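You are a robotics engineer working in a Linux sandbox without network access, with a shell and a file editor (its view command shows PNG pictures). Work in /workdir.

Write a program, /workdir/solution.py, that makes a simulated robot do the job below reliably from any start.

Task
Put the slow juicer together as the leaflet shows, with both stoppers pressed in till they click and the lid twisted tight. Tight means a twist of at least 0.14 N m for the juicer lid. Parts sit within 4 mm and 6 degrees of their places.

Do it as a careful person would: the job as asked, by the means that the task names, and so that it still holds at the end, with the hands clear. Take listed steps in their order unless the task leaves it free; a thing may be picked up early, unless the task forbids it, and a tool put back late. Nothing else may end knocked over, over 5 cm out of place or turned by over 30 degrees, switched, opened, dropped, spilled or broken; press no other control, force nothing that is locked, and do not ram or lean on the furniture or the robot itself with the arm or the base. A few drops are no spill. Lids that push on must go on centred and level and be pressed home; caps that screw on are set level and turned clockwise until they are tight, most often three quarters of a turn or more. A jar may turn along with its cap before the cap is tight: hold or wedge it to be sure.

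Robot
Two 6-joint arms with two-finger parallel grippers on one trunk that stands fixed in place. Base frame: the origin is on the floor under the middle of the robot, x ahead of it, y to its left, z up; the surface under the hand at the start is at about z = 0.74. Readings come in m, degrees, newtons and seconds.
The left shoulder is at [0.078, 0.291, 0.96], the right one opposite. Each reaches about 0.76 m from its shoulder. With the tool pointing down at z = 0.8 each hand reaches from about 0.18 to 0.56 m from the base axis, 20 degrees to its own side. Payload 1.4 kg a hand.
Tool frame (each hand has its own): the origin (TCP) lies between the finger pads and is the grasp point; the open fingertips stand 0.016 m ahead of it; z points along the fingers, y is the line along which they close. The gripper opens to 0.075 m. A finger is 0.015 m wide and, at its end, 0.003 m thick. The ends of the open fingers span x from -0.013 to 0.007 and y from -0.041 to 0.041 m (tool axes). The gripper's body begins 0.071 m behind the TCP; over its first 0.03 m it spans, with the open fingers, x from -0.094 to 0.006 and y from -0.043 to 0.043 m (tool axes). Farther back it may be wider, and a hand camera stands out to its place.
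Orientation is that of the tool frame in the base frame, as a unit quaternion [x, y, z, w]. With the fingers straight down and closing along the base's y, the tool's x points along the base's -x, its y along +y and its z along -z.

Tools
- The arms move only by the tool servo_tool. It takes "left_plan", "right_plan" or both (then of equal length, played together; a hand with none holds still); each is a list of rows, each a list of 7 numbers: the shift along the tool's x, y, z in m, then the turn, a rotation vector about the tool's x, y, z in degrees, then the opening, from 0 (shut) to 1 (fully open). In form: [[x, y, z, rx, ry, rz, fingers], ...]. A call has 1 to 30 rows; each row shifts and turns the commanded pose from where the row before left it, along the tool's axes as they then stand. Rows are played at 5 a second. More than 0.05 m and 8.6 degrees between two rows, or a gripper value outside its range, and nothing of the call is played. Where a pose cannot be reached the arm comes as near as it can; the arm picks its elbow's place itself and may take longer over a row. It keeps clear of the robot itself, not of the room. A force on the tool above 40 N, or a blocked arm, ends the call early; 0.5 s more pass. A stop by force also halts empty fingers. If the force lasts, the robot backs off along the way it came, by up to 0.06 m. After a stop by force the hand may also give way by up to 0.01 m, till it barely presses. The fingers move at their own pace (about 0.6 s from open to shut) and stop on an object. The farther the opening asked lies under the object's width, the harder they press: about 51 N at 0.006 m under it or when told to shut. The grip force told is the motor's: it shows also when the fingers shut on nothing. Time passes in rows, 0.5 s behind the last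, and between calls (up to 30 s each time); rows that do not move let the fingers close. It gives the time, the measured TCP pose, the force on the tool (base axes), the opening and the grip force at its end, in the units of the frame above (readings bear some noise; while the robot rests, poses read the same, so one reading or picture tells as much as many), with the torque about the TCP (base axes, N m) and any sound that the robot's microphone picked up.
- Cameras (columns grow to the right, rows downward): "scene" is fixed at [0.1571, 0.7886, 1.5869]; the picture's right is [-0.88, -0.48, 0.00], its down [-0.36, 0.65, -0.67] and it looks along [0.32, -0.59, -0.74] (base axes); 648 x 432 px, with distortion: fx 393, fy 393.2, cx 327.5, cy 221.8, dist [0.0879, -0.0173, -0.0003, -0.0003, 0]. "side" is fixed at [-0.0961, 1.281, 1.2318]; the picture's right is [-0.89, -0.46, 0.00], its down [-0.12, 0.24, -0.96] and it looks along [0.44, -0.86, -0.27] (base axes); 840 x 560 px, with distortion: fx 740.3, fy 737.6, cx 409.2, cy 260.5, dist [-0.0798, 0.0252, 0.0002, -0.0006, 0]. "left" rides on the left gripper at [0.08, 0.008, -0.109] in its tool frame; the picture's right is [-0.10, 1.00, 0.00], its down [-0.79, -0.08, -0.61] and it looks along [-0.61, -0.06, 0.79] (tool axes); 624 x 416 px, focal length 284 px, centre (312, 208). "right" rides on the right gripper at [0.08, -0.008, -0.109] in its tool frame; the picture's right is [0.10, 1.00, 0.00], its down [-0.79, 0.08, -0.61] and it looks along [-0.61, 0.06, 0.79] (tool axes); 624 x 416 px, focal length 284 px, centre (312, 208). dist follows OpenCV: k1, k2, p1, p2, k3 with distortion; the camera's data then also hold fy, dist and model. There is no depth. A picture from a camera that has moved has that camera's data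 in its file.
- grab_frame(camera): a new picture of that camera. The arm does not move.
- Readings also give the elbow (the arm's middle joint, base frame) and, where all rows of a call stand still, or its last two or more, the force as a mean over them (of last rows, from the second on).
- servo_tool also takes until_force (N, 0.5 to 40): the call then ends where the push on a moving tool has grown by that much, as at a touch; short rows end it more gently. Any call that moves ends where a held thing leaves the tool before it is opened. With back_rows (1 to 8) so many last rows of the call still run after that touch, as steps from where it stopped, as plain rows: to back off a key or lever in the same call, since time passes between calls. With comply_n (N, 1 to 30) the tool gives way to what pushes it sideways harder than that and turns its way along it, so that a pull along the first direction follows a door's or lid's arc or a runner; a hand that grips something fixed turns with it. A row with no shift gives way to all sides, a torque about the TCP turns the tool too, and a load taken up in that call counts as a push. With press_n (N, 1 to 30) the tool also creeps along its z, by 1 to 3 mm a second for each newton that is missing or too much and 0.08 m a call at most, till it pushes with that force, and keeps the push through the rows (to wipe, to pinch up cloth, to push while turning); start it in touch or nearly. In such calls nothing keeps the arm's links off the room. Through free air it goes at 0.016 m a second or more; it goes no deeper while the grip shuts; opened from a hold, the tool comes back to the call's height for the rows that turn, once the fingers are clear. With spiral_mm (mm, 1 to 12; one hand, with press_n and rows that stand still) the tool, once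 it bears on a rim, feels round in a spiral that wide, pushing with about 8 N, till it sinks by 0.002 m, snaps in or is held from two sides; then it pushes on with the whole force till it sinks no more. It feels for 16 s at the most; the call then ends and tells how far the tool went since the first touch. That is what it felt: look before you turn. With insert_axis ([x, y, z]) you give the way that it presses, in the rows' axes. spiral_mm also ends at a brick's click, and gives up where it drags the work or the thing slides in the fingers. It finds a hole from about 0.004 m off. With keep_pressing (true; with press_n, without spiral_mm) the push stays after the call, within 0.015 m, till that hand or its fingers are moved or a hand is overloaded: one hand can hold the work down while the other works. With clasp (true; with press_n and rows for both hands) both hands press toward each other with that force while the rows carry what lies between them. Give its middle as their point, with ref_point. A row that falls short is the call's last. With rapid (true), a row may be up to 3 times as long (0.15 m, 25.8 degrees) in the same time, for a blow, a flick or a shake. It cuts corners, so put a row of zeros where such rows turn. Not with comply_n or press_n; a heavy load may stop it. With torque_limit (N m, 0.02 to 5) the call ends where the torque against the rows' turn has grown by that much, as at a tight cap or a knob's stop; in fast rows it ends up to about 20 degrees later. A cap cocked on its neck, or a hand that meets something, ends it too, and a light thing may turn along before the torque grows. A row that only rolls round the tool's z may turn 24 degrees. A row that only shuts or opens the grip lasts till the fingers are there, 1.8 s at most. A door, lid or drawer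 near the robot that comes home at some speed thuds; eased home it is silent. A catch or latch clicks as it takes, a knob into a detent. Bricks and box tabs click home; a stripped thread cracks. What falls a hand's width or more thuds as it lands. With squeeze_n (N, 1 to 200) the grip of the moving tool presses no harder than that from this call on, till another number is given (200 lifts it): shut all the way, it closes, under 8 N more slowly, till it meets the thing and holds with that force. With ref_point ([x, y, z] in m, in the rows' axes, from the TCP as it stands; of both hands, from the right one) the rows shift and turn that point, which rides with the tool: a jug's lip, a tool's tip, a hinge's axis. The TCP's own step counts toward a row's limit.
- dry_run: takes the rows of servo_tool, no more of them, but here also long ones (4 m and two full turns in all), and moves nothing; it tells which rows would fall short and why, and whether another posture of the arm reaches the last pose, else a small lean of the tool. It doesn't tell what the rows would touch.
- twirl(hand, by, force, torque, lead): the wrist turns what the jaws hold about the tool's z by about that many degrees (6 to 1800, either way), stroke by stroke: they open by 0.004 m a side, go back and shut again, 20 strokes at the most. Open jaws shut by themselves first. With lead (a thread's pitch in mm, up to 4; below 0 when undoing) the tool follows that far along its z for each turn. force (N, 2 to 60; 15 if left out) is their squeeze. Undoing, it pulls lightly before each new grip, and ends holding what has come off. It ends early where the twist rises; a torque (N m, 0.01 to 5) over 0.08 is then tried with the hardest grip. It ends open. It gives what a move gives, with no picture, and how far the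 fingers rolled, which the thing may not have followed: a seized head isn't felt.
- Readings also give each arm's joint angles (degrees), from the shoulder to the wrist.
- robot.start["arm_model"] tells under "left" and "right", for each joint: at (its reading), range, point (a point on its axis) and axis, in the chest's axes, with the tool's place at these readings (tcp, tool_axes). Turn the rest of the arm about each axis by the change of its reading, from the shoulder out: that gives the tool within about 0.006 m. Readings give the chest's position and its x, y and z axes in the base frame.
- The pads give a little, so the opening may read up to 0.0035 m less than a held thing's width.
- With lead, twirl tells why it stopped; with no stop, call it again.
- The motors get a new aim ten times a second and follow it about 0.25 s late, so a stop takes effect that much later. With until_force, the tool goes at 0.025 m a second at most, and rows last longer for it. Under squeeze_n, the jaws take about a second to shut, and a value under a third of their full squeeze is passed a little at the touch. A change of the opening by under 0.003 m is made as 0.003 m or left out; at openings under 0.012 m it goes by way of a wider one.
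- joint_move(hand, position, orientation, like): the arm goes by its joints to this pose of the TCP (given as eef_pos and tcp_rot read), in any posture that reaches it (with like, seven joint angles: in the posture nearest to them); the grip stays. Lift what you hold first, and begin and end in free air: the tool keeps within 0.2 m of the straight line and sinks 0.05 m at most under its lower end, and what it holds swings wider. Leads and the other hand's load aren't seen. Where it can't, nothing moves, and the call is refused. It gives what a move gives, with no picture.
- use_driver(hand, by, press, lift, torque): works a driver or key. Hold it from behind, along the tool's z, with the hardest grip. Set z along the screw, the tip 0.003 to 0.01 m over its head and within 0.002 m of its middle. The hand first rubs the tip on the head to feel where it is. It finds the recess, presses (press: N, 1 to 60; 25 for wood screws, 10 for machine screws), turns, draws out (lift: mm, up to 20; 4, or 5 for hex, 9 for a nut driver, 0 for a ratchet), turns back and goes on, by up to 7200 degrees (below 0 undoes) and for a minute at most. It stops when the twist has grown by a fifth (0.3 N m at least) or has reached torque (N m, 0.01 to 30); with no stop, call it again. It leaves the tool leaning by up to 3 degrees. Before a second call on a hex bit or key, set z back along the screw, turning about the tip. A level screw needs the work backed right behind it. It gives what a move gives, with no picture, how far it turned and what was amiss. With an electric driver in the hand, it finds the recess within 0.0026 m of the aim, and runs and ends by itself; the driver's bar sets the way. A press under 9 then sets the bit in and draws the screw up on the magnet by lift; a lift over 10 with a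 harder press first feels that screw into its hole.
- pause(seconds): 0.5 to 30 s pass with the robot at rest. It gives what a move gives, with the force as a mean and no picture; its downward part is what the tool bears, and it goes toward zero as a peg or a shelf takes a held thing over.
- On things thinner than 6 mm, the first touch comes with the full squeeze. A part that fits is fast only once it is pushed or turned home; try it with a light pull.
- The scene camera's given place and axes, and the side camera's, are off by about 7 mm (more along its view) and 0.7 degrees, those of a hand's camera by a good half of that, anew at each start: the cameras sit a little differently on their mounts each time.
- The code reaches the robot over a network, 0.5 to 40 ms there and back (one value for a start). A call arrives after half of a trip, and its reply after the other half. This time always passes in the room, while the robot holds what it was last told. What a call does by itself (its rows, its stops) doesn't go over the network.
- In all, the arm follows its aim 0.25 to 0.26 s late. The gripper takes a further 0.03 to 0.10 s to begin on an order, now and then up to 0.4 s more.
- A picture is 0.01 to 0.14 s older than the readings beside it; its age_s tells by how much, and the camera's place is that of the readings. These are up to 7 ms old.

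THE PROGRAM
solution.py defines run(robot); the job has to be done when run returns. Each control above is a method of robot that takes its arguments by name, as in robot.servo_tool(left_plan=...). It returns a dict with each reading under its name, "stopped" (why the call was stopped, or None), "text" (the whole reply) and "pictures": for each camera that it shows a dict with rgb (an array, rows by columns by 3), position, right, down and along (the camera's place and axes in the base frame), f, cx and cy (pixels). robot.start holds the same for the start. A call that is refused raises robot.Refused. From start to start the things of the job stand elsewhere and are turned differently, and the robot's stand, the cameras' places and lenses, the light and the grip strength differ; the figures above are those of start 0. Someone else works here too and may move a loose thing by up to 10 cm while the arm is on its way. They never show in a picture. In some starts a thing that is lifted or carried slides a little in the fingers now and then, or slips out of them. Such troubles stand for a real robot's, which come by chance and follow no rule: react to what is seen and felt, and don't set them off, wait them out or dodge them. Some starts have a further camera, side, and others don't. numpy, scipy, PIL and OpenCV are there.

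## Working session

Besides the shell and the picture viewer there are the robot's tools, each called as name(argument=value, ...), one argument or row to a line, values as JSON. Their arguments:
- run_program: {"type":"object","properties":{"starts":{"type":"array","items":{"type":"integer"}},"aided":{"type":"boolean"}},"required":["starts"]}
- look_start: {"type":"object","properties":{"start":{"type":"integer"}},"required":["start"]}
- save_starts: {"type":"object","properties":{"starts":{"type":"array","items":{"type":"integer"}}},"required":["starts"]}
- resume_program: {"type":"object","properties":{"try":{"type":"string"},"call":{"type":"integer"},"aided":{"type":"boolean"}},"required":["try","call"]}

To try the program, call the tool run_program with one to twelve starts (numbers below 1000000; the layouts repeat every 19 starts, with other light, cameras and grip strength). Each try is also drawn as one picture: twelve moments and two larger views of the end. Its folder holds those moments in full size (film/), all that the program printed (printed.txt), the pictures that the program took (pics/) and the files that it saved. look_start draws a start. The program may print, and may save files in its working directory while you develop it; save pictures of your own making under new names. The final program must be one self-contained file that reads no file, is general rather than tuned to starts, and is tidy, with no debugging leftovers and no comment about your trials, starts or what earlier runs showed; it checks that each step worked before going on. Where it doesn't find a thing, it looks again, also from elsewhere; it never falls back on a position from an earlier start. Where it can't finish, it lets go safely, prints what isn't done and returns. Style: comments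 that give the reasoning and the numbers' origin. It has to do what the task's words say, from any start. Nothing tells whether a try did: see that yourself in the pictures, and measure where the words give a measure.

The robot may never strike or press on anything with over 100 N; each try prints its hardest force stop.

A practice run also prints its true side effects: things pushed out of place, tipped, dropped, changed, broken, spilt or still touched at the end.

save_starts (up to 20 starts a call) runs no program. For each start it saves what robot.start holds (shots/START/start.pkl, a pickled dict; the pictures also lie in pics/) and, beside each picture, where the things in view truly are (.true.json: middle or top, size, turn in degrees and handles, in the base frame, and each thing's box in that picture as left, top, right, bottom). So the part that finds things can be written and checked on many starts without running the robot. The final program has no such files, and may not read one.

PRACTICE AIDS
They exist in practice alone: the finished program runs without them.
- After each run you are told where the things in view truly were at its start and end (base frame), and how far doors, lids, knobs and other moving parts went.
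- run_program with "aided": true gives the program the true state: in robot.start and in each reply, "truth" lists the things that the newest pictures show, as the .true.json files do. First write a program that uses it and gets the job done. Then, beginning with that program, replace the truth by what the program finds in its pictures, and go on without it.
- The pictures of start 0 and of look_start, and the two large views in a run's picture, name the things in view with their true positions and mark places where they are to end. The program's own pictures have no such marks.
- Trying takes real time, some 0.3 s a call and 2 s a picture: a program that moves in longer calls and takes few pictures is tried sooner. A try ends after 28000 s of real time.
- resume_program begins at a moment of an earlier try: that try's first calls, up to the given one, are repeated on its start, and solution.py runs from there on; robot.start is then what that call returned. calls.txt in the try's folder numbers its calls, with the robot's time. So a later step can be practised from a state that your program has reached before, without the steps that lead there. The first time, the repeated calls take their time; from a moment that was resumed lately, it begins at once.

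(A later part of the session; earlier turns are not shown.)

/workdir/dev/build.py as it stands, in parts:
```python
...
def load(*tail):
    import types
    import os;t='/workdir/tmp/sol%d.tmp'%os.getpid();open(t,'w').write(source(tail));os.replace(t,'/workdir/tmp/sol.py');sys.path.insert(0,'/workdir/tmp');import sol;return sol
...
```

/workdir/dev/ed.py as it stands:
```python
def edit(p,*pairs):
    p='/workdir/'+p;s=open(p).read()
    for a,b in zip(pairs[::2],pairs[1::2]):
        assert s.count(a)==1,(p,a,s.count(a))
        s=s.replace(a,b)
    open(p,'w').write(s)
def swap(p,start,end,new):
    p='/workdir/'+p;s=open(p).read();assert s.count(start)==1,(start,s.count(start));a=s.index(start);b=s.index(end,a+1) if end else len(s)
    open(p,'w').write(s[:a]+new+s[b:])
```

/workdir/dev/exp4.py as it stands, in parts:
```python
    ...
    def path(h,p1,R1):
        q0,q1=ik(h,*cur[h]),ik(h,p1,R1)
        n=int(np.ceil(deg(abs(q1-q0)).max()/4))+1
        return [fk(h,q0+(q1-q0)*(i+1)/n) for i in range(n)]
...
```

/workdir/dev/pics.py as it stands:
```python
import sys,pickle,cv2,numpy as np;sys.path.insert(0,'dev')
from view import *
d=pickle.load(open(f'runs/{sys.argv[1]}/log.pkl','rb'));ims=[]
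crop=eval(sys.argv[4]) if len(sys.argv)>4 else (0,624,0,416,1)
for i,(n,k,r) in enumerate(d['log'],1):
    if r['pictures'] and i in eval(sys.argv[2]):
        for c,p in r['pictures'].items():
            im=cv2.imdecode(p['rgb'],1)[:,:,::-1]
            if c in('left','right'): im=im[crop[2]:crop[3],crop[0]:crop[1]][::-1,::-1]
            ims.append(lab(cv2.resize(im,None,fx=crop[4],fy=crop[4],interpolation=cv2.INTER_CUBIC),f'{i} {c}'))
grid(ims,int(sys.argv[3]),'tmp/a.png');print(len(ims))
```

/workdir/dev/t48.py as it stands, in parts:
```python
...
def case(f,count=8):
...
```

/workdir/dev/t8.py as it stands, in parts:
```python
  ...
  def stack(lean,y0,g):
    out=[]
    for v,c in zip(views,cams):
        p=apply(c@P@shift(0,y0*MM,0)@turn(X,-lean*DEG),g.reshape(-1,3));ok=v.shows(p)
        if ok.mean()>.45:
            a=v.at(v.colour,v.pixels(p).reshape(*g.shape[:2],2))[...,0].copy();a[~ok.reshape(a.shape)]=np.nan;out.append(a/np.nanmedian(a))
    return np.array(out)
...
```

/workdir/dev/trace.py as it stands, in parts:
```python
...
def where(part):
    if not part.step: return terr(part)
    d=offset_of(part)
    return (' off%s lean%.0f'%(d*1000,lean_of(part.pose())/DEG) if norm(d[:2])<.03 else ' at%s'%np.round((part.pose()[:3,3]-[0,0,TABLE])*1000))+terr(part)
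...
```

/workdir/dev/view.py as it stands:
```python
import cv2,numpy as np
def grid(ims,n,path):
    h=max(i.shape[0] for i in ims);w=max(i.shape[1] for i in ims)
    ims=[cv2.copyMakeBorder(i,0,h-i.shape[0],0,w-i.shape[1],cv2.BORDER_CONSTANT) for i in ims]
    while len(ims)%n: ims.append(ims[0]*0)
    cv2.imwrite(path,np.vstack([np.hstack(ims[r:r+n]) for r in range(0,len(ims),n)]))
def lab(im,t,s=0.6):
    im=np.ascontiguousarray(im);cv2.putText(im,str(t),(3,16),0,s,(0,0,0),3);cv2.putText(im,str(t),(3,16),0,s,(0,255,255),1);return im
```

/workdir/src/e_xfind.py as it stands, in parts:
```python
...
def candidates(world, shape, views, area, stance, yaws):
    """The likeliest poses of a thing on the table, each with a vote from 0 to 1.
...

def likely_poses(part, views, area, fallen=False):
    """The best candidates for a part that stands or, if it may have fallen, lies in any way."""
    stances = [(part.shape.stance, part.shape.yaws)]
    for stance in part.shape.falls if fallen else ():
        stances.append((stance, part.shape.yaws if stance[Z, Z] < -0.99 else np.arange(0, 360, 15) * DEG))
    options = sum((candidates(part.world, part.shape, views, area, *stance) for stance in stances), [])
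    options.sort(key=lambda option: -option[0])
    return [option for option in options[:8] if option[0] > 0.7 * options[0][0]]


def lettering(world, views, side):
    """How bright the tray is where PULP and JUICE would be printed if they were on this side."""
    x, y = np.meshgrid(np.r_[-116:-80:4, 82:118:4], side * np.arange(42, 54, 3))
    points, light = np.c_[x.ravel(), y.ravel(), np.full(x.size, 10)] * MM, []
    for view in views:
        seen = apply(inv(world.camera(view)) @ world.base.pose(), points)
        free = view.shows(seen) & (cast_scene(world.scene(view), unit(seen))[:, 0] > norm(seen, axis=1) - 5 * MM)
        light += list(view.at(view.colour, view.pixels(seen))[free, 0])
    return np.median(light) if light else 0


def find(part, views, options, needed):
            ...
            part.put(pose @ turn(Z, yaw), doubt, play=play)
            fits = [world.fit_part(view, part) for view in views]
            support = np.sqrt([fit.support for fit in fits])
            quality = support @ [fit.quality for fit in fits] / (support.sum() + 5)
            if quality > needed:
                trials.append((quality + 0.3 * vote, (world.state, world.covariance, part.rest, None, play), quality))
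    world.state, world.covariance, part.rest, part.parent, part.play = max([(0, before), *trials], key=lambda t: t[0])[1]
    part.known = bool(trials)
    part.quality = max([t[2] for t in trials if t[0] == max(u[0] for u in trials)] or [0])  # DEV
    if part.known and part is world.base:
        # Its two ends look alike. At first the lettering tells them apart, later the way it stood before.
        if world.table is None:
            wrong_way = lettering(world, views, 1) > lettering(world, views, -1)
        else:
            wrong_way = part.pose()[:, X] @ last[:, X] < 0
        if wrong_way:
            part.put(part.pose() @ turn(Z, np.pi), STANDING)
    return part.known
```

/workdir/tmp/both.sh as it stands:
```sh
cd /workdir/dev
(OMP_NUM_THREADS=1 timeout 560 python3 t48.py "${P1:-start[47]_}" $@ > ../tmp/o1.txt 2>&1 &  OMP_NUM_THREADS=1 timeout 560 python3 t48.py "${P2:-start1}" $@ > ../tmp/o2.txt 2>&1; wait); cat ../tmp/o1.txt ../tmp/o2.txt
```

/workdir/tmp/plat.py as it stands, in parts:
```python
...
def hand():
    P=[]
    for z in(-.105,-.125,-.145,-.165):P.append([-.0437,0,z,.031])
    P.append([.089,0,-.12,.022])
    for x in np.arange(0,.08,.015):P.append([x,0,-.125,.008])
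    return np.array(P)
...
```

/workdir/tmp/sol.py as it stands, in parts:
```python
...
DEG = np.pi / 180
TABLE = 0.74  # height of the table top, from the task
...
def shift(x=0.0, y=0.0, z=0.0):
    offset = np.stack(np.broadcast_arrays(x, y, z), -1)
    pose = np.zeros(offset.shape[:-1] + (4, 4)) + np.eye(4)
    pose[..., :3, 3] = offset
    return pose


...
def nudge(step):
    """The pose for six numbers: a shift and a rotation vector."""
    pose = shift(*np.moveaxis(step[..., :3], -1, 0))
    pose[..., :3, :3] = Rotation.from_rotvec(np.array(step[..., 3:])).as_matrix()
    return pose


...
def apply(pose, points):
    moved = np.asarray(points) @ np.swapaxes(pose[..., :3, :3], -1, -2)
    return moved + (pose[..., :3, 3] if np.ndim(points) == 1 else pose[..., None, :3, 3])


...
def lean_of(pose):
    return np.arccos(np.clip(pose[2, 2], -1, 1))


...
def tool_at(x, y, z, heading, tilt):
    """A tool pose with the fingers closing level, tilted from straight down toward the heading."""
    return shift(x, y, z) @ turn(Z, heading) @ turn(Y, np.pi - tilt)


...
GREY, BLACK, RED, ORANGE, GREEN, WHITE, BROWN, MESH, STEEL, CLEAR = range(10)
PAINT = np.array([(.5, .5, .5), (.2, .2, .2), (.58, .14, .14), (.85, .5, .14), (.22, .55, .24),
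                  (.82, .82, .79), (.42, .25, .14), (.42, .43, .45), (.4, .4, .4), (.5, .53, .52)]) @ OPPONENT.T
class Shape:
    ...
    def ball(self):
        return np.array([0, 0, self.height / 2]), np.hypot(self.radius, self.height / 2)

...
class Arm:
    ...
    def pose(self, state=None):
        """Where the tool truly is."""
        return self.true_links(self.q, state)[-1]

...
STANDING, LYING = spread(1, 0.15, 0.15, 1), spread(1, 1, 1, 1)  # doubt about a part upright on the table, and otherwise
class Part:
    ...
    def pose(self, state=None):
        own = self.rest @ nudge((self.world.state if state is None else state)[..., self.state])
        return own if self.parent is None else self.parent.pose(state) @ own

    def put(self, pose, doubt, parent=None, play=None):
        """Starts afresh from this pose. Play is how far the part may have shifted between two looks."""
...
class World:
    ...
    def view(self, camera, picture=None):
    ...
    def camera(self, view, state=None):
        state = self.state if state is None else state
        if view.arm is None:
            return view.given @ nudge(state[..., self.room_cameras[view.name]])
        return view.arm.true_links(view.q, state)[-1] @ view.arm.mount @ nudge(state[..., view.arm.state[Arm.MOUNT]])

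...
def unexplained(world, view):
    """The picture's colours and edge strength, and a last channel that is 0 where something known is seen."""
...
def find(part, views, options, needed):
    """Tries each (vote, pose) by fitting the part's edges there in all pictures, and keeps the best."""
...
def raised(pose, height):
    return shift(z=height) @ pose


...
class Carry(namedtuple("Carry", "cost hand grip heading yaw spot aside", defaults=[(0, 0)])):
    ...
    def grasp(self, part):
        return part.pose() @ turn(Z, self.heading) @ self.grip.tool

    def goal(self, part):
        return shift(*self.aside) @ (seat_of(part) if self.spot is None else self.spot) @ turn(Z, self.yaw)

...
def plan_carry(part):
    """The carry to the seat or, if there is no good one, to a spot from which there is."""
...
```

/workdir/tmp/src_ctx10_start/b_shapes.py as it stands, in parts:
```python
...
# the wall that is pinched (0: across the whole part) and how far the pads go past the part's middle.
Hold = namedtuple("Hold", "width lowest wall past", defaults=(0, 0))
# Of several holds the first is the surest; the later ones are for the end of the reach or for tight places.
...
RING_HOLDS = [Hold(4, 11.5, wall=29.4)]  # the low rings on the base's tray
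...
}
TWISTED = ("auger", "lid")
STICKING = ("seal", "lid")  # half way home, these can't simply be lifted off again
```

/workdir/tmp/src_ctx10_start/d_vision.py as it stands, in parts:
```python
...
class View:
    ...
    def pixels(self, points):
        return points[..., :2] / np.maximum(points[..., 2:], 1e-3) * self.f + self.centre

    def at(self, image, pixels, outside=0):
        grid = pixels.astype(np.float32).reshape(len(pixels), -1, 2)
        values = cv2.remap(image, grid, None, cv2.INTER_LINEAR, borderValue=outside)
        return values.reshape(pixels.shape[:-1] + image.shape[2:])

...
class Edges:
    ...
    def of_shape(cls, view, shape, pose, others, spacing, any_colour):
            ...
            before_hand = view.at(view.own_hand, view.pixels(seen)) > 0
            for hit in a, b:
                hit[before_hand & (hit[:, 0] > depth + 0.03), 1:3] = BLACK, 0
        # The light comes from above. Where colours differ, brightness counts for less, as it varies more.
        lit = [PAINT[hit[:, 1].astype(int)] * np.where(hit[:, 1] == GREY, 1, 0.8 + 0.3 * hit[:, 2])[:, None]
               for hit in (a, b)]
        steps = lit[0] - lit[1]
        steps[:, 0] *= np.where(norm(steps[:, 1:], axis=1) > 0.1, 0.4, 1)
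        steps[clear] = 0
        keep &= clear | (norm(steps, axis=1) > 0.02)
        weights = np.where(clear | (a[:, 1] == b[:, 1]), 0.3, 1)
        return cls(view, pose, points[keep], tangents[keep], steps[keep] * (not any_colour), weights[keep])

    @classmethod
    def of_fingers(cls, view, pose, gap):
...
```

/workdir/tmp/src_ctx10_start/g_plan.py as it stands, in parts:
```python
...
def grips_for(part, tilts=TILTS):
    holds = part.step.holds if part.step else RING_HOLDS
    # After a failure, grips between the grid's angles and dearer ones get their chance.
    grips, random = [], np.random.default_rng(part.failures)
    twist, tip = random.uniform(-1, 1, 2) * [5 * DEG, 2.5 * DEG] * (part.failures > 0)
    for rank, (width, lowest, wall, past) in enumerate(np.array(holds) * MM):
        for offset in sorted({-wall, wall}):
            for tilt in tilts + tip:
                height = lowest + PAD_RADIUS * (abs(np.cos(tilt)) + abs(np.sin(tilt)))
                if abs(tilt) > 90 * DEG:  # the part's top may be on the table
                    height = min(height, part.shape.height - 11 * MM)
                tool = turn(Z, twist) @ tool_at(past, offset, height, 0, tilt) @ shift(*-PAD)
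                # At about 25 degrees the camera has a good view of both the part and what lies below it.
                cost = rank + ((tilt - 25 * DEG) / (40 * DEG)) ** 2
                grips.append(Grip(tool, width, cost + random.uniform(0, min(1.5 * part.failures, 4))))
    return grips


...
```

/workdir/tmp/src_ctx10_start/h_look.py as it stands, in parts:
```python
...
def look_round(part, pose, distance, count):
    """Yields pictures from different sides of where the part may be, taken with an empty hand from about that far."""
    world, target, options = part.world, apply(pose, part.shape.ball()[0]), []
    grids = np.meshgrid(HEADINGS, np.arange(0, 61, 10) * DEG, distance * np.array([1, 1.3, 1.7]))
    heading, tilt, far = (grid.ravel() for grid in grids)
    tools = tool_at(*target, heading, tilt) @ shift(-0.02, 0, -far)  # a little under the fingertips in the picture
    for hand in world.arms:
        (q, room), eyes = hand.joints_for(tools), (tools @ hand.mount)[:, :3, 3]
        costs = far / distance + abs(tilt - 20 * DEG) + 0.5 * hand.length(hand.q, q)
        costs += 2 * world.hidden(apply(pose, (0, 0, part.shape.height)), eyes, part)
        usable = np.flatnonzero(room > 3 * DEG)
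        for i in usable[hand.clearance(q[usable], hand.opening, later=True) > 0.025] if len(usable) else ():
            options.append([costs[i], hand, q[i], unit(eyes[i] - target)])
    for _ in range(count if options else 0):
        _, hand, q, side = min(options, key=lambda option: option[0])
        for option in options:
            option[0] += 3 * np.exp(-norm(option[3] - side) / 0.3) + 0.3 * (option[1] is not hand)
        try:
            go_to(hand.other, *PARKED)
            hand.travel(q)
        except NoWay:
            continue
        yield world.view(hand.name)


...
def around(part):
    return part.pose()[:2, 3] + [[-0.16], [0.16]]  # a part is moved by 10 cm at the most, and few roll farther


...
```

```bash
cd /workdir && P1=0380_cage P2=0376_pulp bash tmp/both.sh 8 -v; P1=0082_juice P2=0955_push bash tmp/both.sh 8 -v;  python3 dev/pics.py 034_start7 "[384,386,388,390,394,396]" 3 "(0,624,0,416,0.7)"; cp tmp/a.png tmp/b.png;  python3 dev/pics.py 034_start14 "[380,382,384,386,388,390,392,394]" 4 "(212,412,30,230,1.6)"; python3 -c "
import sys;sys.path.insert(0,'dev');from view import *
grid([cv2.imread('tmp/b.png'),cv2.imread('tmp/a.png')],1,'tmp/a.png')"
```

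```text
    0.33 [ -52 -158   16] lean 90/0 -> [ 42 -54   0] lean 0/0 Q0.00 0.05/316 0.04/319 0.02/306 0.06/277 0.06/77 0.02/258 0.00/0 0.05/239
    0.32 [ -59 -170   16] lean 90/0 -> [ 42 -54   0] lean 0/0 Q0.00 0.05/316 0.04/319 0.02/306 0.06/277 0.06/77 0.02/258 0.00/0 0.05/239
    0.30 [ -79 -210   16] lean 90/0 -> [ 42 -54   0] lean 0/0 Q0.00 0.05/316 0.04/319 0.02/306 0.06/277 0.06/77 0.02/258 0.00/0 0.05/239
    0.29 [ -67 -193   16] lean 90/0 -> [ 42 -54   0] lean 0/0 Q0.00 0.05/316 0.04/319 0.02/306 0.06/277 0.06/77 0.02/258 0.00/0 0.05/239
    0.29 [ -49 -135   16] lean 90/0 -> [ 42 -54   0] lean 0/0 Q0.00 0.05/316 0.04/319 0.02/306 0.06/277 0.06/77 0.02/258 0.00/0 0.05/239
    0.28 [ -43 -108   16] lean 90/0 -> [ 42 -54   0] lean 0/0 Q0.00 0.05/316 0.04/319 0.02/306 0.06/277 0.06/77 0.02/258 0.00/0 0.05/239
    0.27 [ -28 -105   16] lean 90/0 -> [ 42 -54   0] lean 0/0 Q0.00 0.05/316 0.04/319 0.02/306 0.06/277 0.06/77 0.02/258 0.00/0 0.05/239
    0.26 [ -57 -163   16] lean 90/0 -> [ 42 -54   0] lean 0/0 Q0.00 0.05/316 0.04/319 0.02/306 0.06/277 0.06/77 0.02/258 0.00/0 0.05/239
034_start7_0380_cage False [ 42 -54   0] lean 0/0 Q0.00 8 opts 10+14 s
    0.69 [-2 -6  0] lean 90/90 -> [-2 -6 -1] lean 84/90 Q0.41 0.45/24 0.46/33 0.00/0 0.43/30 0.60/20 0.55/40 0.42/36 0.39/46
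    0.69 [-4 -4  2] lean 123/90 -> [-2 -3  1] lean 127/90 Q0.40 0.37/26 0.54/33 0.00/0 0.43/22 0.63/16 0.43/34 0.48/45 0.38/31
    0.69 [-1 -5  0] lean 53/90 -> [-2 -5  0] lean 47/90 Q0.41 0.55/35 0.48/20 0.00/0 0.57/28 0.54/20 0.45/31 0.48/39 0.24/38
    0.69 [-2 -2 -2] lean 180/90 -> [-2 -4  1] lean 173/90 Q0.43 0.48/34 0.50/31 0.00/0 0.51/33 0.62/16 0.49/41 0.60/43 0.29/42
    0.69 [-2 -5 -2] lean 0/90 -> [-3 -4 -2] lean 0/90 Q0.50 0.61/33 0.56/33 0.00/0 0.57/29 0.67/16 0.51/40 0.70/40 0.36/37
034_start14_0376_pulpstopper True [-3 -4 -2] lean 0/90 Q0.50 5 opts 4+2 s
    0.19 [ 3 -6  0] lean 88/88 -> [ 3 -2 -4] lean 93/88 Q0.29 0.39/36 0.32/39 0.23/38 0.29/35 0.35/13 0.24/21 0.39/46 0.31/47
    0.19 [ 98 155   0] lean 88/88 -> [ 92 163   3] lean 83/88 Q0.23 0.37/25 0.00/0 0.20/24 0.22/19 0.20/10 0.15/21 0.32/28 0.00/0
    0.19 [-27 125   0] lean 88/88 -> [-27 125   0] lean 88/88 Q0.19 0.23/31 0.00/0 0.16/36 0.23/34 0.29/11 0.19/13 0.24/35 0.00/0
    0.18 [  1 -93  15] lean 0/88 -> [-27 127  -3] lean 88/88 Q0.00 0.13/32 0.00/0 0.11/34 0.12/35 0.22/12 0.10/15 0.12/36 0.00/0
    0.18 [ 2 86  0] lean 88/88 -> [ 2 86  0] lean 88/88 Q0.16 0.23/37 0.14/12 0.16/34 0.20/36 0.13/9 0.24/14 0.21/43 0.08/9
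    0.18 [ -2 -93  15] lean 180/88 -> [ -2 -93  15] lean 180/88 Q0.12 0.00/0 0.19/35 0.07/39 0.12/33 0.11/13 0.18/21 0.05/27 0.22/43
    0.18 [93 10  0] lean 88/88 -> [93 10  0] lean 88/88 Q0.21 0.26/36 0.21/31 0.24/35 0.28/34 0.19/12 0.28/14 0.21/37 0.20/44
    0.15 [-114  -91   15] lean 0/88 -> [-114  -91   15] lean 0/88 Q0.14 0.00/0 0.19/32 0.10/11 0.17/13 0.21/13 0.00/0 0.00/0 0.16/43
034_start7_0082_juicecup True [ 3 -2 -4] lean 93/88 Q0.29 8 opts 2+5 s
    0.62 [ -9  -8 -25] lean 106/34 -> [-10 -12 -16] lean 99/34 Q0.18 0.09/73 0.07/68 0.26/68 0.09/42 0.57/36 0.24/19 0.05/92 0.21/92
    0.61 [  7  16 -27] lean 84/34 -> [-1  3  2] lean 63/34 Q0.20 0.04/80 0.19/67 0.48/56 0.08/58 0.56/25 0.00/0 0.06/95 0.31/88
    0.61 [  7  16 -26] lean 90/34 -> [  3  13 -17] lean 83/34 Q0.19 0.06/67 0.16/76 0.20/66 0.06/61 0.35/41 0.27/19 0.11/74 0.15/86
    0.60 [ 11  21 -25] lean 106/34 -> [  9  17 -22] lean 107/34 Q0.19 0.15/51 0.19/78 0.25/58 0.14/65 0.38/37 0.04/20 0.14/88 0.21/59
    0.60 [0 5 0] lean 0/34 -> [-1  3  0] lean 0/34 Q0.18 0.09/73 0.10/74 0.25/75 0.06/64 0.45/40 0.00/0 0.08/87 0.37/88
    0.57 [ -9  -8 -26] lean 90/34 -> [ -9  -9 -31] lean 97/34 Q0.16 0.11/75 0.08/63 0.27/59 0.06/28 0.48/39 0.11/30 0.09/88 0.18/84
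    0.56 [27 50  0] lean 180/34 -> [24 46  7] lean 179/34 Q0.17 0.12/53 0.15/69 0.35/56 0.09/71 0.31/38 0.00/0 0.03/80 0.02/63
    0.53 [ -9  -8 -27] lean 84/34 -> [ -9  -9 -34] lean 92/34 Q0.16 0.08/74 0.08/67 0.26/62 0.01/25 0.41/38 0.11/30 0.08/88 0.16/85
034_start4_0955_pusher False [ -8  -8 -26] lean 84/34 Q0.00 8 opts 4+7 s
6
7
```

View /workdir/tmp/a.png

```text
read_image /workdir/tmp/a.png failed: ret.returncode=1, ret.stderr=b'convert: the picture is 5376x3584 pixels; each side may be at most 4096\n'
```

```bash
cd /workdir && python3 - <<'E'
import sys,pickle;sys.path.insert(0,'dev');from view import *
def crops(f,name,size,n=6,px=250):
    d=pickle.load(open('tmp/cases/'+f+'.pkl','rb'));ims=[];c0=None
    for nm,k,r in d['log']:
        for c,p in r['pictures'].items():
            if c not in('left','right'): continue
            v=np.array(name)-p['position'];x=np.array([v@p['right'],v@p['down'],v@p['along']])
            u=x[:2]/x[2]*p['f']+[p['cx'],p['cy']];s=size*p['f']/x[2];z=px/2/s
            ims.append(cv2.warpAffine(cv2.imdecode(p['rgb'],1)[:,:,::-1],np.array([[-z,0,px/2+z*u[0]],[0,-z,px/2+z*u[1]]]),(px,px),flags=cv2.INTER_CUBIC))
    return ims[:n]
grid(crops('034_start7_0380_cage',(.323,.383,.773),.14)+crops('034_start14_0376_pulpstopper',(.504,-.319,.75),.04)+crops('034_start7_0082_juicecup',(.37,-.4,.768),.08),6,'tmp/a.png')
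E
```

```text
(no output)
```

View /workdir/tmp/a.png

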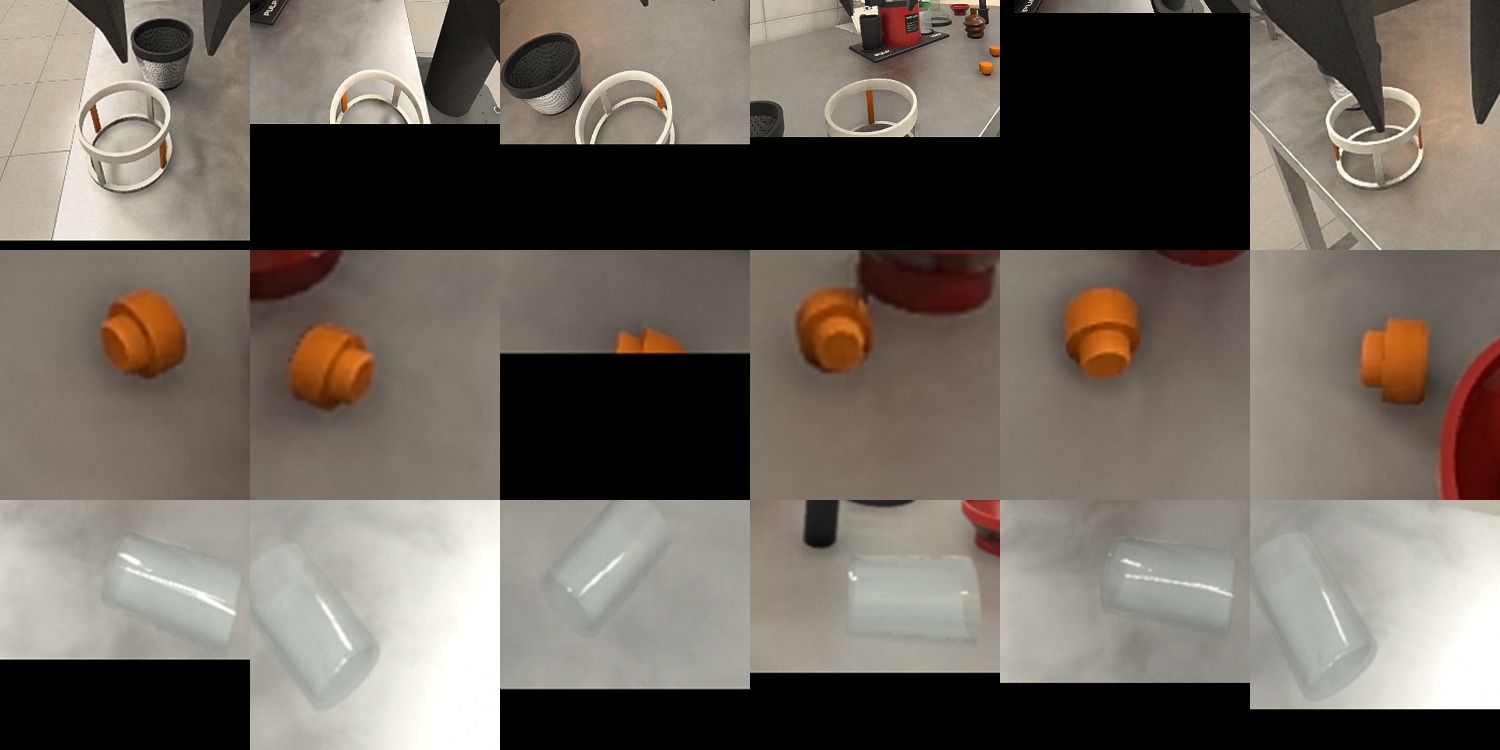

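```bash
cd /workdir/dev && cat > t49.py <<'E'
from t48 import *
from view import grid,lab
globals().update({k:v for k,v in vars(S).items() if not k.startswith('__')})
def likeness(world,view,shape):
    c=cv2.GaussianBlur(view.colour,(0,0),1)
    def feat(c): return np.concatenate([np.log(c[...,:1]+.05)*.12,c[...,1:]/(c[...,:1]+.1)],-1)
    f=feat(c);g=cv2.resize(cv2.medianBlur(cv2.resize(f,None,fx=1/40,fy=1/40,interpolation=cv2.INTER_AREA),5),f.shape[1::-1])
    best=0
    for paint in {cone[5] for cone in shape.cones}:
        p=feat(PAINT[paint])-feat(PAINT[GREY])
        if paint==CLEAR: p=p*[0,1,1]
        if paint==MESH: continue
        if paint in(BLACK,WHITE): t=(f-feat(PAINT[GREY]))@p/(p@p)-norm(f[...,1:],axis=2)*3
        else: t=(f-g)@p/(p@p)
        best=np.maximum(best,np.clip(2*t-.5,0,1))
    free=unexplained(world,view)[1]
    return (best*(.6+.4*free)).astype(np.float32)
ims=[]
for pat in ('0052_pulp','0471_aug','0955_push','0082_juice','0087_juice','0376_pulp'):
    W,part,views,T,last=case(glob.glob('/workdir/tmp/cases/*%s*'%pat)[0],4)
    for v in views:
        ims.append(cv2.cvtColor((cv2.resize(likeness(W,v,part.shape),None,fx=.55,fy=.55)*255).astype(np.uint8)[::-1,::-1],cv2.COLOR_GRAY2BGR))
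grid(ims,4,'../tmp/a.png')
E
OMP_NUM_THREADS=1 timeout 500 python3 t49.py
```

```text
(no output)
```

View /workdir/tmp/a.png

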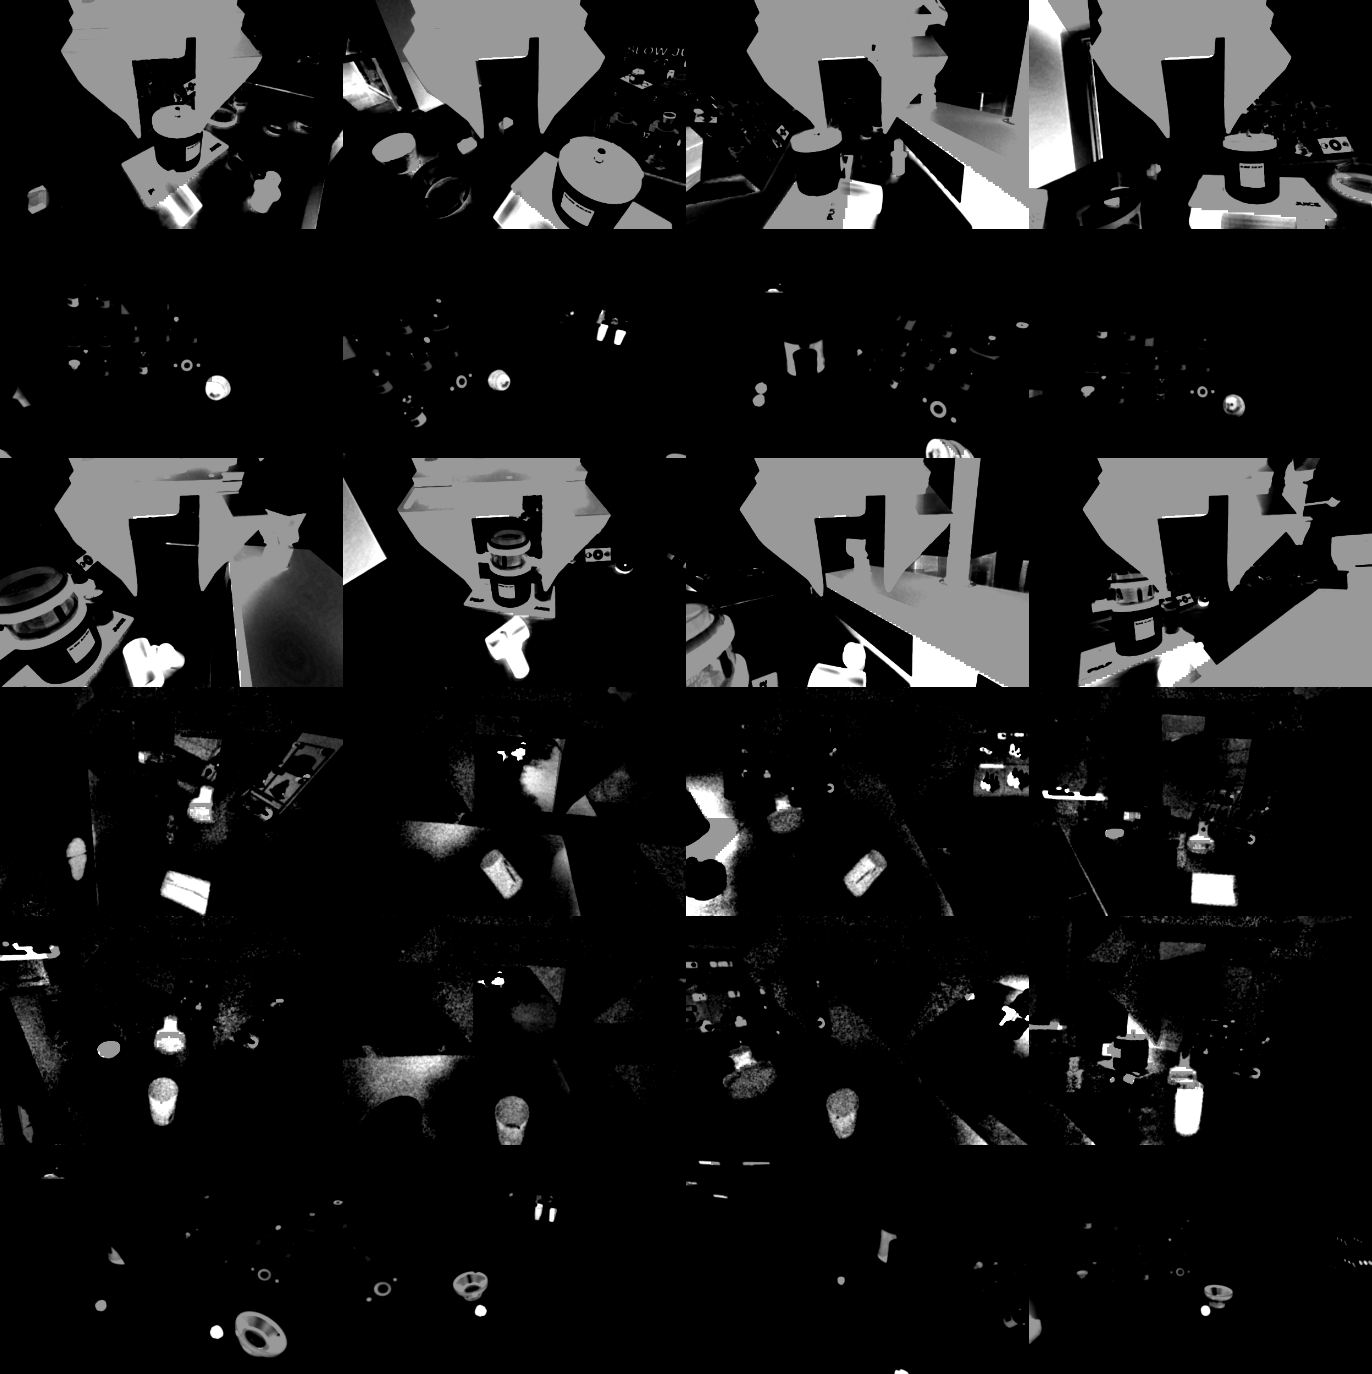

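```bash
cd /workdir/dev && python3 - <<'E'
from ed import *
swap('src/e_xfind.py','def likely_poses(','def lettering(','''def likeness(world, view, paint):
    """How much each pixel looks like that paint, from 0 to 1; where something known is seen, about undecided."""
    def hue(colour):
        return np.concatenate([0.12 * np.log(colour[..., :1] + 0.05), colour[..., 1:] / (colour[..., :1] + 0.1)], -1)

    seen, wanted = hue(cv2.GaussianBlur(view.colour, (0, 0), 1)) - hue(PAINT[GREY]), hue(PAINT[paint]) - hue(PAINT[GREY])
    if paint == BLACK:
        share = seen @ wanted / (wanted @ wanted) - 3 * norm(seen[..., 1:], axis=2)
    else:  # against the surroundings, as the table mirrors more colour than clear plastic has
        coarse = cv2.medianBlur(cv2.resize(seen.astype(np.float32), (16, 11), interpolation=cv2.INTER_AREA), 5)
        share = (seen - cv2.resize(coarse, seen.shape[1::-1]))[..., 1:] @ wanted[1:] / (wanted[1:] @ wanted[1:])
    share = np.clip(2 * share - 0.5, 0, 1)
    return np.where(unexplained(world, view)[1], share, 0.3 + 0.3 * share).astype(np.float32)


def by_colour(part, views, area):
    """Poses, turned any way, in which a part of one colour lies within patches of that colour in all pictures."""
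    shape, random, middle = part.shape, np.random.default_rng(0), part.shape.ball()[0]
    maps = [(view, inv(part.world.camera(view)), likeness(part.world, view, shape.cones[0][5])) for view in views]
    skin = random.permutation(shape.skin)[:100] - middle

    def cover(points):
        return np.mean([view.at(image, view.pixels(apply(eye, points)), 0.3).mean(1) for view, eye, image in maps], 0)

    def above_table(poses):
        return raised(poses, np.maximum(TABLE - apply(poses, skin)[..., Z].min(1), 0))

    spots = np.stack(np.meshgrid(*(np.arange(*span, 0.01) for span in area.T), TABLE + middle[Z]), -1).reshape(-1, 3)
    spot = spots[cover(spots[:, None] + 0.6 * skin[:20]).argmax()]
    # Many random turns each climb to their own best, in ever smaller steps; the worst drop out on the way.
    poses = above_table(shift(*spot) @ nudge(np.c_[np.zeros((60, 3)), Rotation.random(60, 0).as_rotvec()]))
    for scale in 0.8 ** np.arange(14):
        steps = scale * random.normal(size=(40, 6)) * np.repeat([0.3 * shape.radius, 15 * DEG], 3)
        steps[0] = 0
        tried = above_table((poses[:, None] @ nudge(steps)).reshape(-1, 4, 4))
        votes = cover(apply(tried, skin))
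        best = votes.reshape(-1, len(steps)).argmax(1) + len(steps) * np.arange(len(poses))
        best = best[np.argsort(-votes[best])[:-3]]
        poses = tried[best]
    return [(vote, pose @ shift(*-middle)) for k, (vote, pose) in enumerate(zip(votes[best], poses))
            if np.all(poses[:k, :3, Z] @ pose[:3, Z] < np.cos(30 * DEG))]


def likely_poses(part, views, area, fallen=False):
    """The best candidates for a part that stands or, if it may have fallen, lies or leans in any way."""
    def best(options, count):
        options.sort(key=lambda option: -option[0])
        return [option for option in options[:count] if option[0] > 0.7 * options[0][0]]

    shape = part.shape
    options = candidates(part.world, shape, views, area, shape.stance, shape.yaws)
    if fallen and not shape.boxes and len({cone[5] for cone in shape.cones}) == 1:
        return best(by_colour(part, views, area), 4) + best(options, 3)
    lying = [candidates(part.world, shape, views, area, stance, np.arange(0, 360, 15) * DEG)
             for stance in shape.falls if fallen]
    return sorted(best(options, 5) + best(sum(lying, []), 5), key=lambda option: -option[0])


''')
edit('src/d_vision.py','''        steps[clear] = 0
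        keep &= clear | (norm(steps, axis=1) > 0.02)
        weights = np.where(clear | (a[:, 1] == b[:, 1]), 0.3, 1)
''','''        keep &= clear | (norm(steps, axis=1) > 0.02)
        faint = clear | (a[:, 1] == b[:, 1])
        steps[clear if lean_of(view.given @ pose) < 45 * DEG else faint] = 0
        weights = np.where(faint, 0.3, 1)
''')
E
bash ../tmp/both.sh
```

```text
034_start4_0052_pulpcup True [-2  1  0] lean 78/77 Q0.57 5 opts 2+1 s
034_start4_0230_seal True None Q0.66 3 opts 1+1 s
034_start4_0297_cage True [-3  1  0] lean 0/0 Q0.60 2 opts 12+1 s
034_start4_0368_screen True [-3  2  0] lean 78/78 Q0.69 8 opts 2+3 s
034_start4_0471_auger True [-3 -2  0] lean 115/116 Q0.57 3 opts 2+1 s
034_start4_0893_hopper True [-5 -1  0] lean 0/0 Q0.71 2 opts 1+0 s
034_start4_0955_pusher True [-3  0 -1] lean 33/34 Q0.50 7 opts 2+2 s
034_start7_0082_juicecup True [ 0 -3  0] lean 87/88 Q0.37 5 opts 1+1 s
034_start7_0380_cage True [1 0 0] lean 0/0 Q0.56 6 opts 12+4 s
034_start7_0492_screen True [1 1 0] lean 78/78 Q0.70 9 opts 2+3 s
034_start7_0725_hopper True [ 1 -2  0] lean 0/0 Q0.61 3 opts 1+1 s
034_start7_0788_pusher True [ 1 -2 -2] lean 83/84 Q0.61 5 opts 2+1 s
034_start11_0087_juicecup True [-1  1  0] lean 0/0 Q0.43 3 opts 1+1 s
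034_start11_0377_juicestopper True [-2  1  0] lean 0/0 Q0.66 5 opts 1+1 s
034_start14_0207_cage True [-4 -2  0] lean 0/0 Q0.67 3 opts 12+2 s
034_start14_0274_screen True [-5 -2  0] lean 78/78 Q0.74 8 opts 2+2 s
034_start14_0376_pulpstopper True [-4 -4 -1] lean 84/90 Q0.57 4 opts 1+1 s
034_start14_0796_hopper True [-4 -4  0] lean 0/0 Q0.68 3 opts 2+1 s
034_start14_0858_pusher True [-5 -3  0] lean 85/84 Q0.66 4 opts 2+1 s
```

```bash
cd /workdir && P1=juicecup P2=stopper bash tmp/both.sh 8 -v;  P1=auger P2=pulpcup bash tmp/both.sh 8 -v
```

```text
    0.58 [ 4  6 12] lean 155/0 -> [-1 -1  5] lean 175/0 Q0.27 0.34/43 0.32/36 0.31/44 0.29/41 0.28/7 0.31/29 0.36/51 0.24/51
    0.57 [5 7 2] lean 20/0 -> [ 6  8 -2] lean 9/0 Q0.26 0.32/41 0.30/39 0.23/43 0.32/41 0.22/11 0.29/23 0.37/49 0.20/51
    0.45 [-1  0 -1] lean 0/0 -> [-1  1  0] lean 0/0 Q0.43 0.49/42 0.57/41 0.54/44 0.43/41 0.37/11 0.45/26 0.50/51 0.45/51
034_start11_0087_juicecup True [-1  1  0] lean 0/0 Q0.43 3 opts 1+2 s
    0.72 [0 0 0] lean 88/88 -> [ 0 -3  0] lean 87/88 Q0.37 0.47/35 0.40/39 0.34/39 0.43/36 0.47/13 0.41/19 0.44/45 0.37/50
    0.72 [ 8 -7 -1] lean 89/88 -> [ 3 -2 -3] lean 93/88 Q0.29 0.39/37 0.32/39 0.23/38 0.32/35 0.36/13 0.24/21 0.38/45 0.31/47
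    0.18 [  1 -93  15] lean 0/88 -> [ 6 -9 -2] lean 89/88 Q0.00 0.19/34 0.22/39 0.15/39 0.16/35 0.36/13 0.27/20 0.18/45 0.22/49
    0.15 [-114  -91   15] lean 0/88 -> [-114  -91   15] lean 0/88 Q0.14 0.00/0 0.19/32 0.10/11 0.17/13 0.21/13 0.00/0 0.00/0 0.16/43
    0.13 [ -9 127  15] lean 0/88 -> [ -9 127  15] lean 0/88 Q0.16 0.15/36 0.00/0 0.10/41 0.28/34 0.14/14 0.23/18 0.21/31 0.00/0
034_start7_0082_juicecup True [ 0 -3  0] lean 87/88 Q0.37 5 opts 1+2 s
    0.75 [0 3 1] lean 52/0 -> [-2  2  1] lean 51/0 Q0.47 0.61/36 0.53/36 0.42/32 0.52/20 0.00/0 0.66/20 0.64/37 0.38/43
    0.74 [-2  0  4] lean 136/0 -> [-3  0  4] lean 148/0 Q0.46 0.50/36 0.45/35 0.50/38 0.60/28 0.00/0 0.60/29 0.55/19 0.49/46
    0.74 [-3  0  2] lean 40/0 -> [-2  0  1] lean 18/0 Q0.50 0.61/32 0.64/38 0.69/21 0.49/35 0.00/0 0.54/35 0.66/44 0.66/27
    0.74 [-4  3  5] lean 146/0 -> [-2  2  4] lean 161/0 Q0.48 0.49/29 0.58/38 0.64/14 0.44/41 0.00/0 0.51/38 0.55/44 0.63/21
    0.83 [-3  2  0] lean 0/0 -> [-3  1  0] lean 0/0 Q0.66 0.80/33 0.70/34 0.75/33 0.69/36 0.00/0 0.72/38 0.76/40 0.73/39
034_start11_0377_juicestopper True [-2  1  0] lean 0/0 Q0.66 5 opts 1+2 s
    0.72 [-4 -4  0] lean 67/90 -> [-4 -4 -1] lean 87/90 Q0.57 0.68/38 0.66/35 0.00/0 0.71/30 0.64/17 0.64/41 0.74/46 0.58/27
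    0.71 [-3 -7  1] lean 69/90 -> [-3 -6  0] lean 70/90 Q0.42 0.35/23 0.47/29 0.00/0 0.51/32 0.51/16 0.51/39 0.52/43 0.45/38
    0.71 [ 0 -2  2] lean 110/90 -> [-1 -3  1] lean 110/90 Q0.37 0.49/28 0.47/36 0.00/0 0.41/21 0.53/14 0.45/41 0.37/33 0.22/29
    0.69 [-2 -5 -2] lean 0/90 -> [-3 -4 -2] lean 0/90 Q0.50 0.61/33 0.56/33 0.00/0 0.57/29 0.67/16 0.51/40 0.70/40 0.36/37
034_start14_0376_pulpstopper True [-4 -4 -1] lean 84/90 Q0.57 4 opts 1+2 s
    0.64 [-20   8  15] lean 56/116 -> [-18   6   7] lean 67/116 Q0.26 0.53/10 0.49/13 0.16/15 0.00/0 0.14/14 0.06/27 0.40/30 0.50/29
    0.63 [ 3 -4 -2] lean 114/116 -> [-3 -2  0] lean 115/116 Q0.57 0.60/12 0.76/12 0.00/0 0.62/10 0.00/0 0.67/28 0.62/21 0.79/21
    0.46 [-21   6  17] lean 0/116 -> [-21   6  17] lean 0/116 Q0.11 0.22/29 0.04/23 0.21/22 0.20/28 0.04/14 0.09/28 0.20/36 0.01/48
034_start4_0471_auger True [-3 -2  0] lean 115/116 Q0.57 3 opts 2+1 s
    0.81 [-11   2  -6] lean 86/77 -> [-2  1  0] lean 78/77 Q0.57 0.53/51 0.60/34 0.61/58 0.63/36 0.74/29 0.60/39 0.57/61 0.72/76
    0.79 [ 5 -2 -7] lean 89/77 -> [ 0  0 -1] lean 108/77 Q0.43 0.43/57 0.58/36 0.51/59 0.42/40 0.68/32 0.48/39 0.32/69 0.58/71
    0.54 [-15  20   9] lean 0/77 -> [-15  20   9] lean 0/77 Q0.12 0.09/43 0.01/43 0.11/79 0.14/61 0.28/25 0.14/52 0.11/75 0.18/98
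    0.49 [-30   5   9] lean 0/77 -> [-30   5   9] lean 0/77 Q0.11 0.12/42 0.12/37 0.13/85 0.16/61 0.09/26 0.07/52 0.12/83 0.11/102
    0.47 [ 5 30  9] lean 0/77 -> [-31   6   9] lean 0/77 Q0.00 0.04/47 0.02/41 0.02/85 0.09/55 0.06/26 0.00/41 0.13/82 0.10/103
034_start4_0052_pulpcup True [-2  1  0] lean 78/77 Q0.57 5 opts 2+3 s
```

```bash
cd /workdir/dev && cat t44.py && python3 - <<'E'
from ed import *
edit('src/e_xfind.py','''    part.quality = max([t[2] for t in trials if t[0] == max(u[0] for u in trials)] or [0])  # DEV
''','''    part.quality = max([t[2] for t in trials if t[0] == max(u[0] for u in trials)] or [0])  # DEV
''','best(by_colour(part, views, area), 4)','best(by_colour(part, views, area), 8)')
edit('src/b_shapes.py','''Hold = namedtuple("Hold", "width lowest wall past", defaults=(0, 0))''','''Hold = namedtuple("Hold", "width lowest wall past", defaults=(0, 0))''',
'''TWISTED = ("auger", "lid")''','''FALLEN_HOLDS = {"auger": [Hold(55, 32)], "pusher": [Hold(33.2, 25)], "hopper": [Hold(50, 1)]}  # by the body
TWISTED = ("auger", "lid")''')
edit('src/g_plan.py','''    holds = part.step.holds if part.step else RING_HOLDS
''','''    holds = part.step.holds if part.step else RING_HOLDS
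    if lean_of(part.pose()) > 20 * DEG:
        holds = holds + FALLEN_HOLDS.get(part.name, [])
''')
edit('src/h_look.py','''    tools = tool_at(*target, heading, tilt) @ shift(-0.02, 0, -far)  # a little under the fingertips in the picture
''','''    tools = tool_at(*target, heading, tilt) @ shift(0.33 * far - 0.044, 0, -far)  # between fingertips and picture's rim
''')
E
```

```text
from t4 import *
rng=np.random.default_rng(1)
for n in sys.argv[1].split(','):
    sh=SHAPES['stopper' if 'stopper' in n else n]
    print(n,'falls',[round(lean_of(f)/DEG) for f in sh.falls][:8])
    for st in {round(lean_of(f)/DEG):f for f in sh.falls}.values():
        if round(lean_of(st)/DEG) not in eval(sys.argv[3]): continue
        line=''
        for k in range(int(sys.argv[2])):
            W=world_for([4,7,11,14,17,18][k%6]);p=W.parts[n]
            for m in STEPS:
                if m==n: break
                W.parts[m].put(seat_of(W.parts[m]),STANDING)
            T0=p.pose()
            for _ in range(50):
                T=shift(*(T0[:2,3]+rng.normal(0,.04,2)),TABLE)@turn(Z,rng.uniform(0,6.28))@st;P=apply(T,sh.skin)
                if min(s.distance(apply(inv(q),P)).min() for s,q in W.things(p))>.005: break
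            p.put(T,LYING);t0=time.time();line+=' |%4.0f '%(np.arctan2(T[1,2],T[0,2])/DEG)
            for j in range(4):
                try: c=plan_carry(p)
                except NoWay: line+='NW';break
                if not np.isfinite(c.cost): line+='XXX';break
                line+='%s%.0f/%.0f'%(c.hand.name[0],tilt(c),c.cost)
                if c.spot is None: break
                line+='>' if lean_of(c.spot)<.1 else '~';p.put(c.goal(p),STANDING)
        print('  ',round(lean_of(st)/DEG),line,'%.0fs'%(time.time()-t0),flush=True)
```

```bash
cd /workdir/dev && python3 - <<'E'
from ed import *
edit('src/h_look.py','np.arange(0, 61, 10) * DEG, distance','np.arange(-10, 51, 10) * DEG, distance','abs(tilt - 20 * DEG)','abs(tilt - 10 * DEG)')
E
cat > t50.py <<'E'
from t48 import *
globals().update({k:v for k,v in vars(S).items() if not k.startswith('__')})
for pat in sys.argv[1:]:
    W,p,views,T,last=case(glob.glob('/workdir/tmp/cases/*%s*'%pat)[0],8)
    find(p,views,likely_poses(p,views,around(p),True),.3);line=pat
    for q in W.parts.values():
        if not q.known: q.put(shift(2,0,TABLE),STANDING)
    for j in range(4):
        t0=time.time()
        try: c=plan_carry(p)
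        except NoWay: line+=' NW';break
        if not np.isfinite(c.cost): line+=' XXX';break
        line+=' %s w%.0f t%.0f/%.0f (%.0fs)'%(c.hand.name[0],c.grip.width*1000,np.arccos(-c.grasp(p)[2,2])/DEG,c.cost,time.time()-t0)
        if c.spot is None: break
        line+='>' if lean_of(c.spot)<.1 else '~';p.put(c.goal(p),STANDING)
    print(line)
E
(OMP_NUM_THREADS=1 timeout 560 python3 t50.py 0052_pulp 0471_aug 0955_push 0376_pulp > ../tmp/o1.txt 2>&1 & OMP_NUM_THREADS=1 timeout 560 python3 t44.py auger,pusher 8 "range(181)" > ../tmp/o2.txt 2>&1; wait); cat ../tmp/o1.txt ../tmp/o2.txt
```

```text
0052_pulp l w56 t38/7 (2s)
0471_aug XXX
0955_push r w24 t22/2 (1s)
0376_pulp r w23 t31/21 (22s)~ r w23 t15/4 (1s)
auger falls [180, 80]
   180  | -38 r125/10~l50/4 |  62 r125/10~l55/4 | 108 r125/9~l50/4 | 104 r125/10~l50/4 |  19 r125/9~l50/4 |  55 r125/10~l50/4 | 180 r125/10~l50/4 | -97 r125/10~l55/4 23s
   80  | -75 r55/4 |  79 r65/5 |-105 r55/5 |  37 r75/7 |  32 r85/10 |   1 r65/5 | -24 r80/7 |  19 r80/8 0s
pusher falls [106, 180, 84, 90]
   106  |  38 l70/7 |-100 r70/6 | -38 r70/6 |-169 l115/10~r60/2 |  20 r95/6~l60/2 | -96 r70/6 | -58 r70/6 |  61 r95/5~l60/2 26s
   180  | 148 r115/9~l55/2 | -14 r115/9~l60/2 |-153 l115/9~r60/2 |  24 r115/9~l50/3 |  53 r115/9~l60/2 |  62 r115/9~l50/2 |  47 r125/11~l55/2 |  65 r115/9~l60/2 25s
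```

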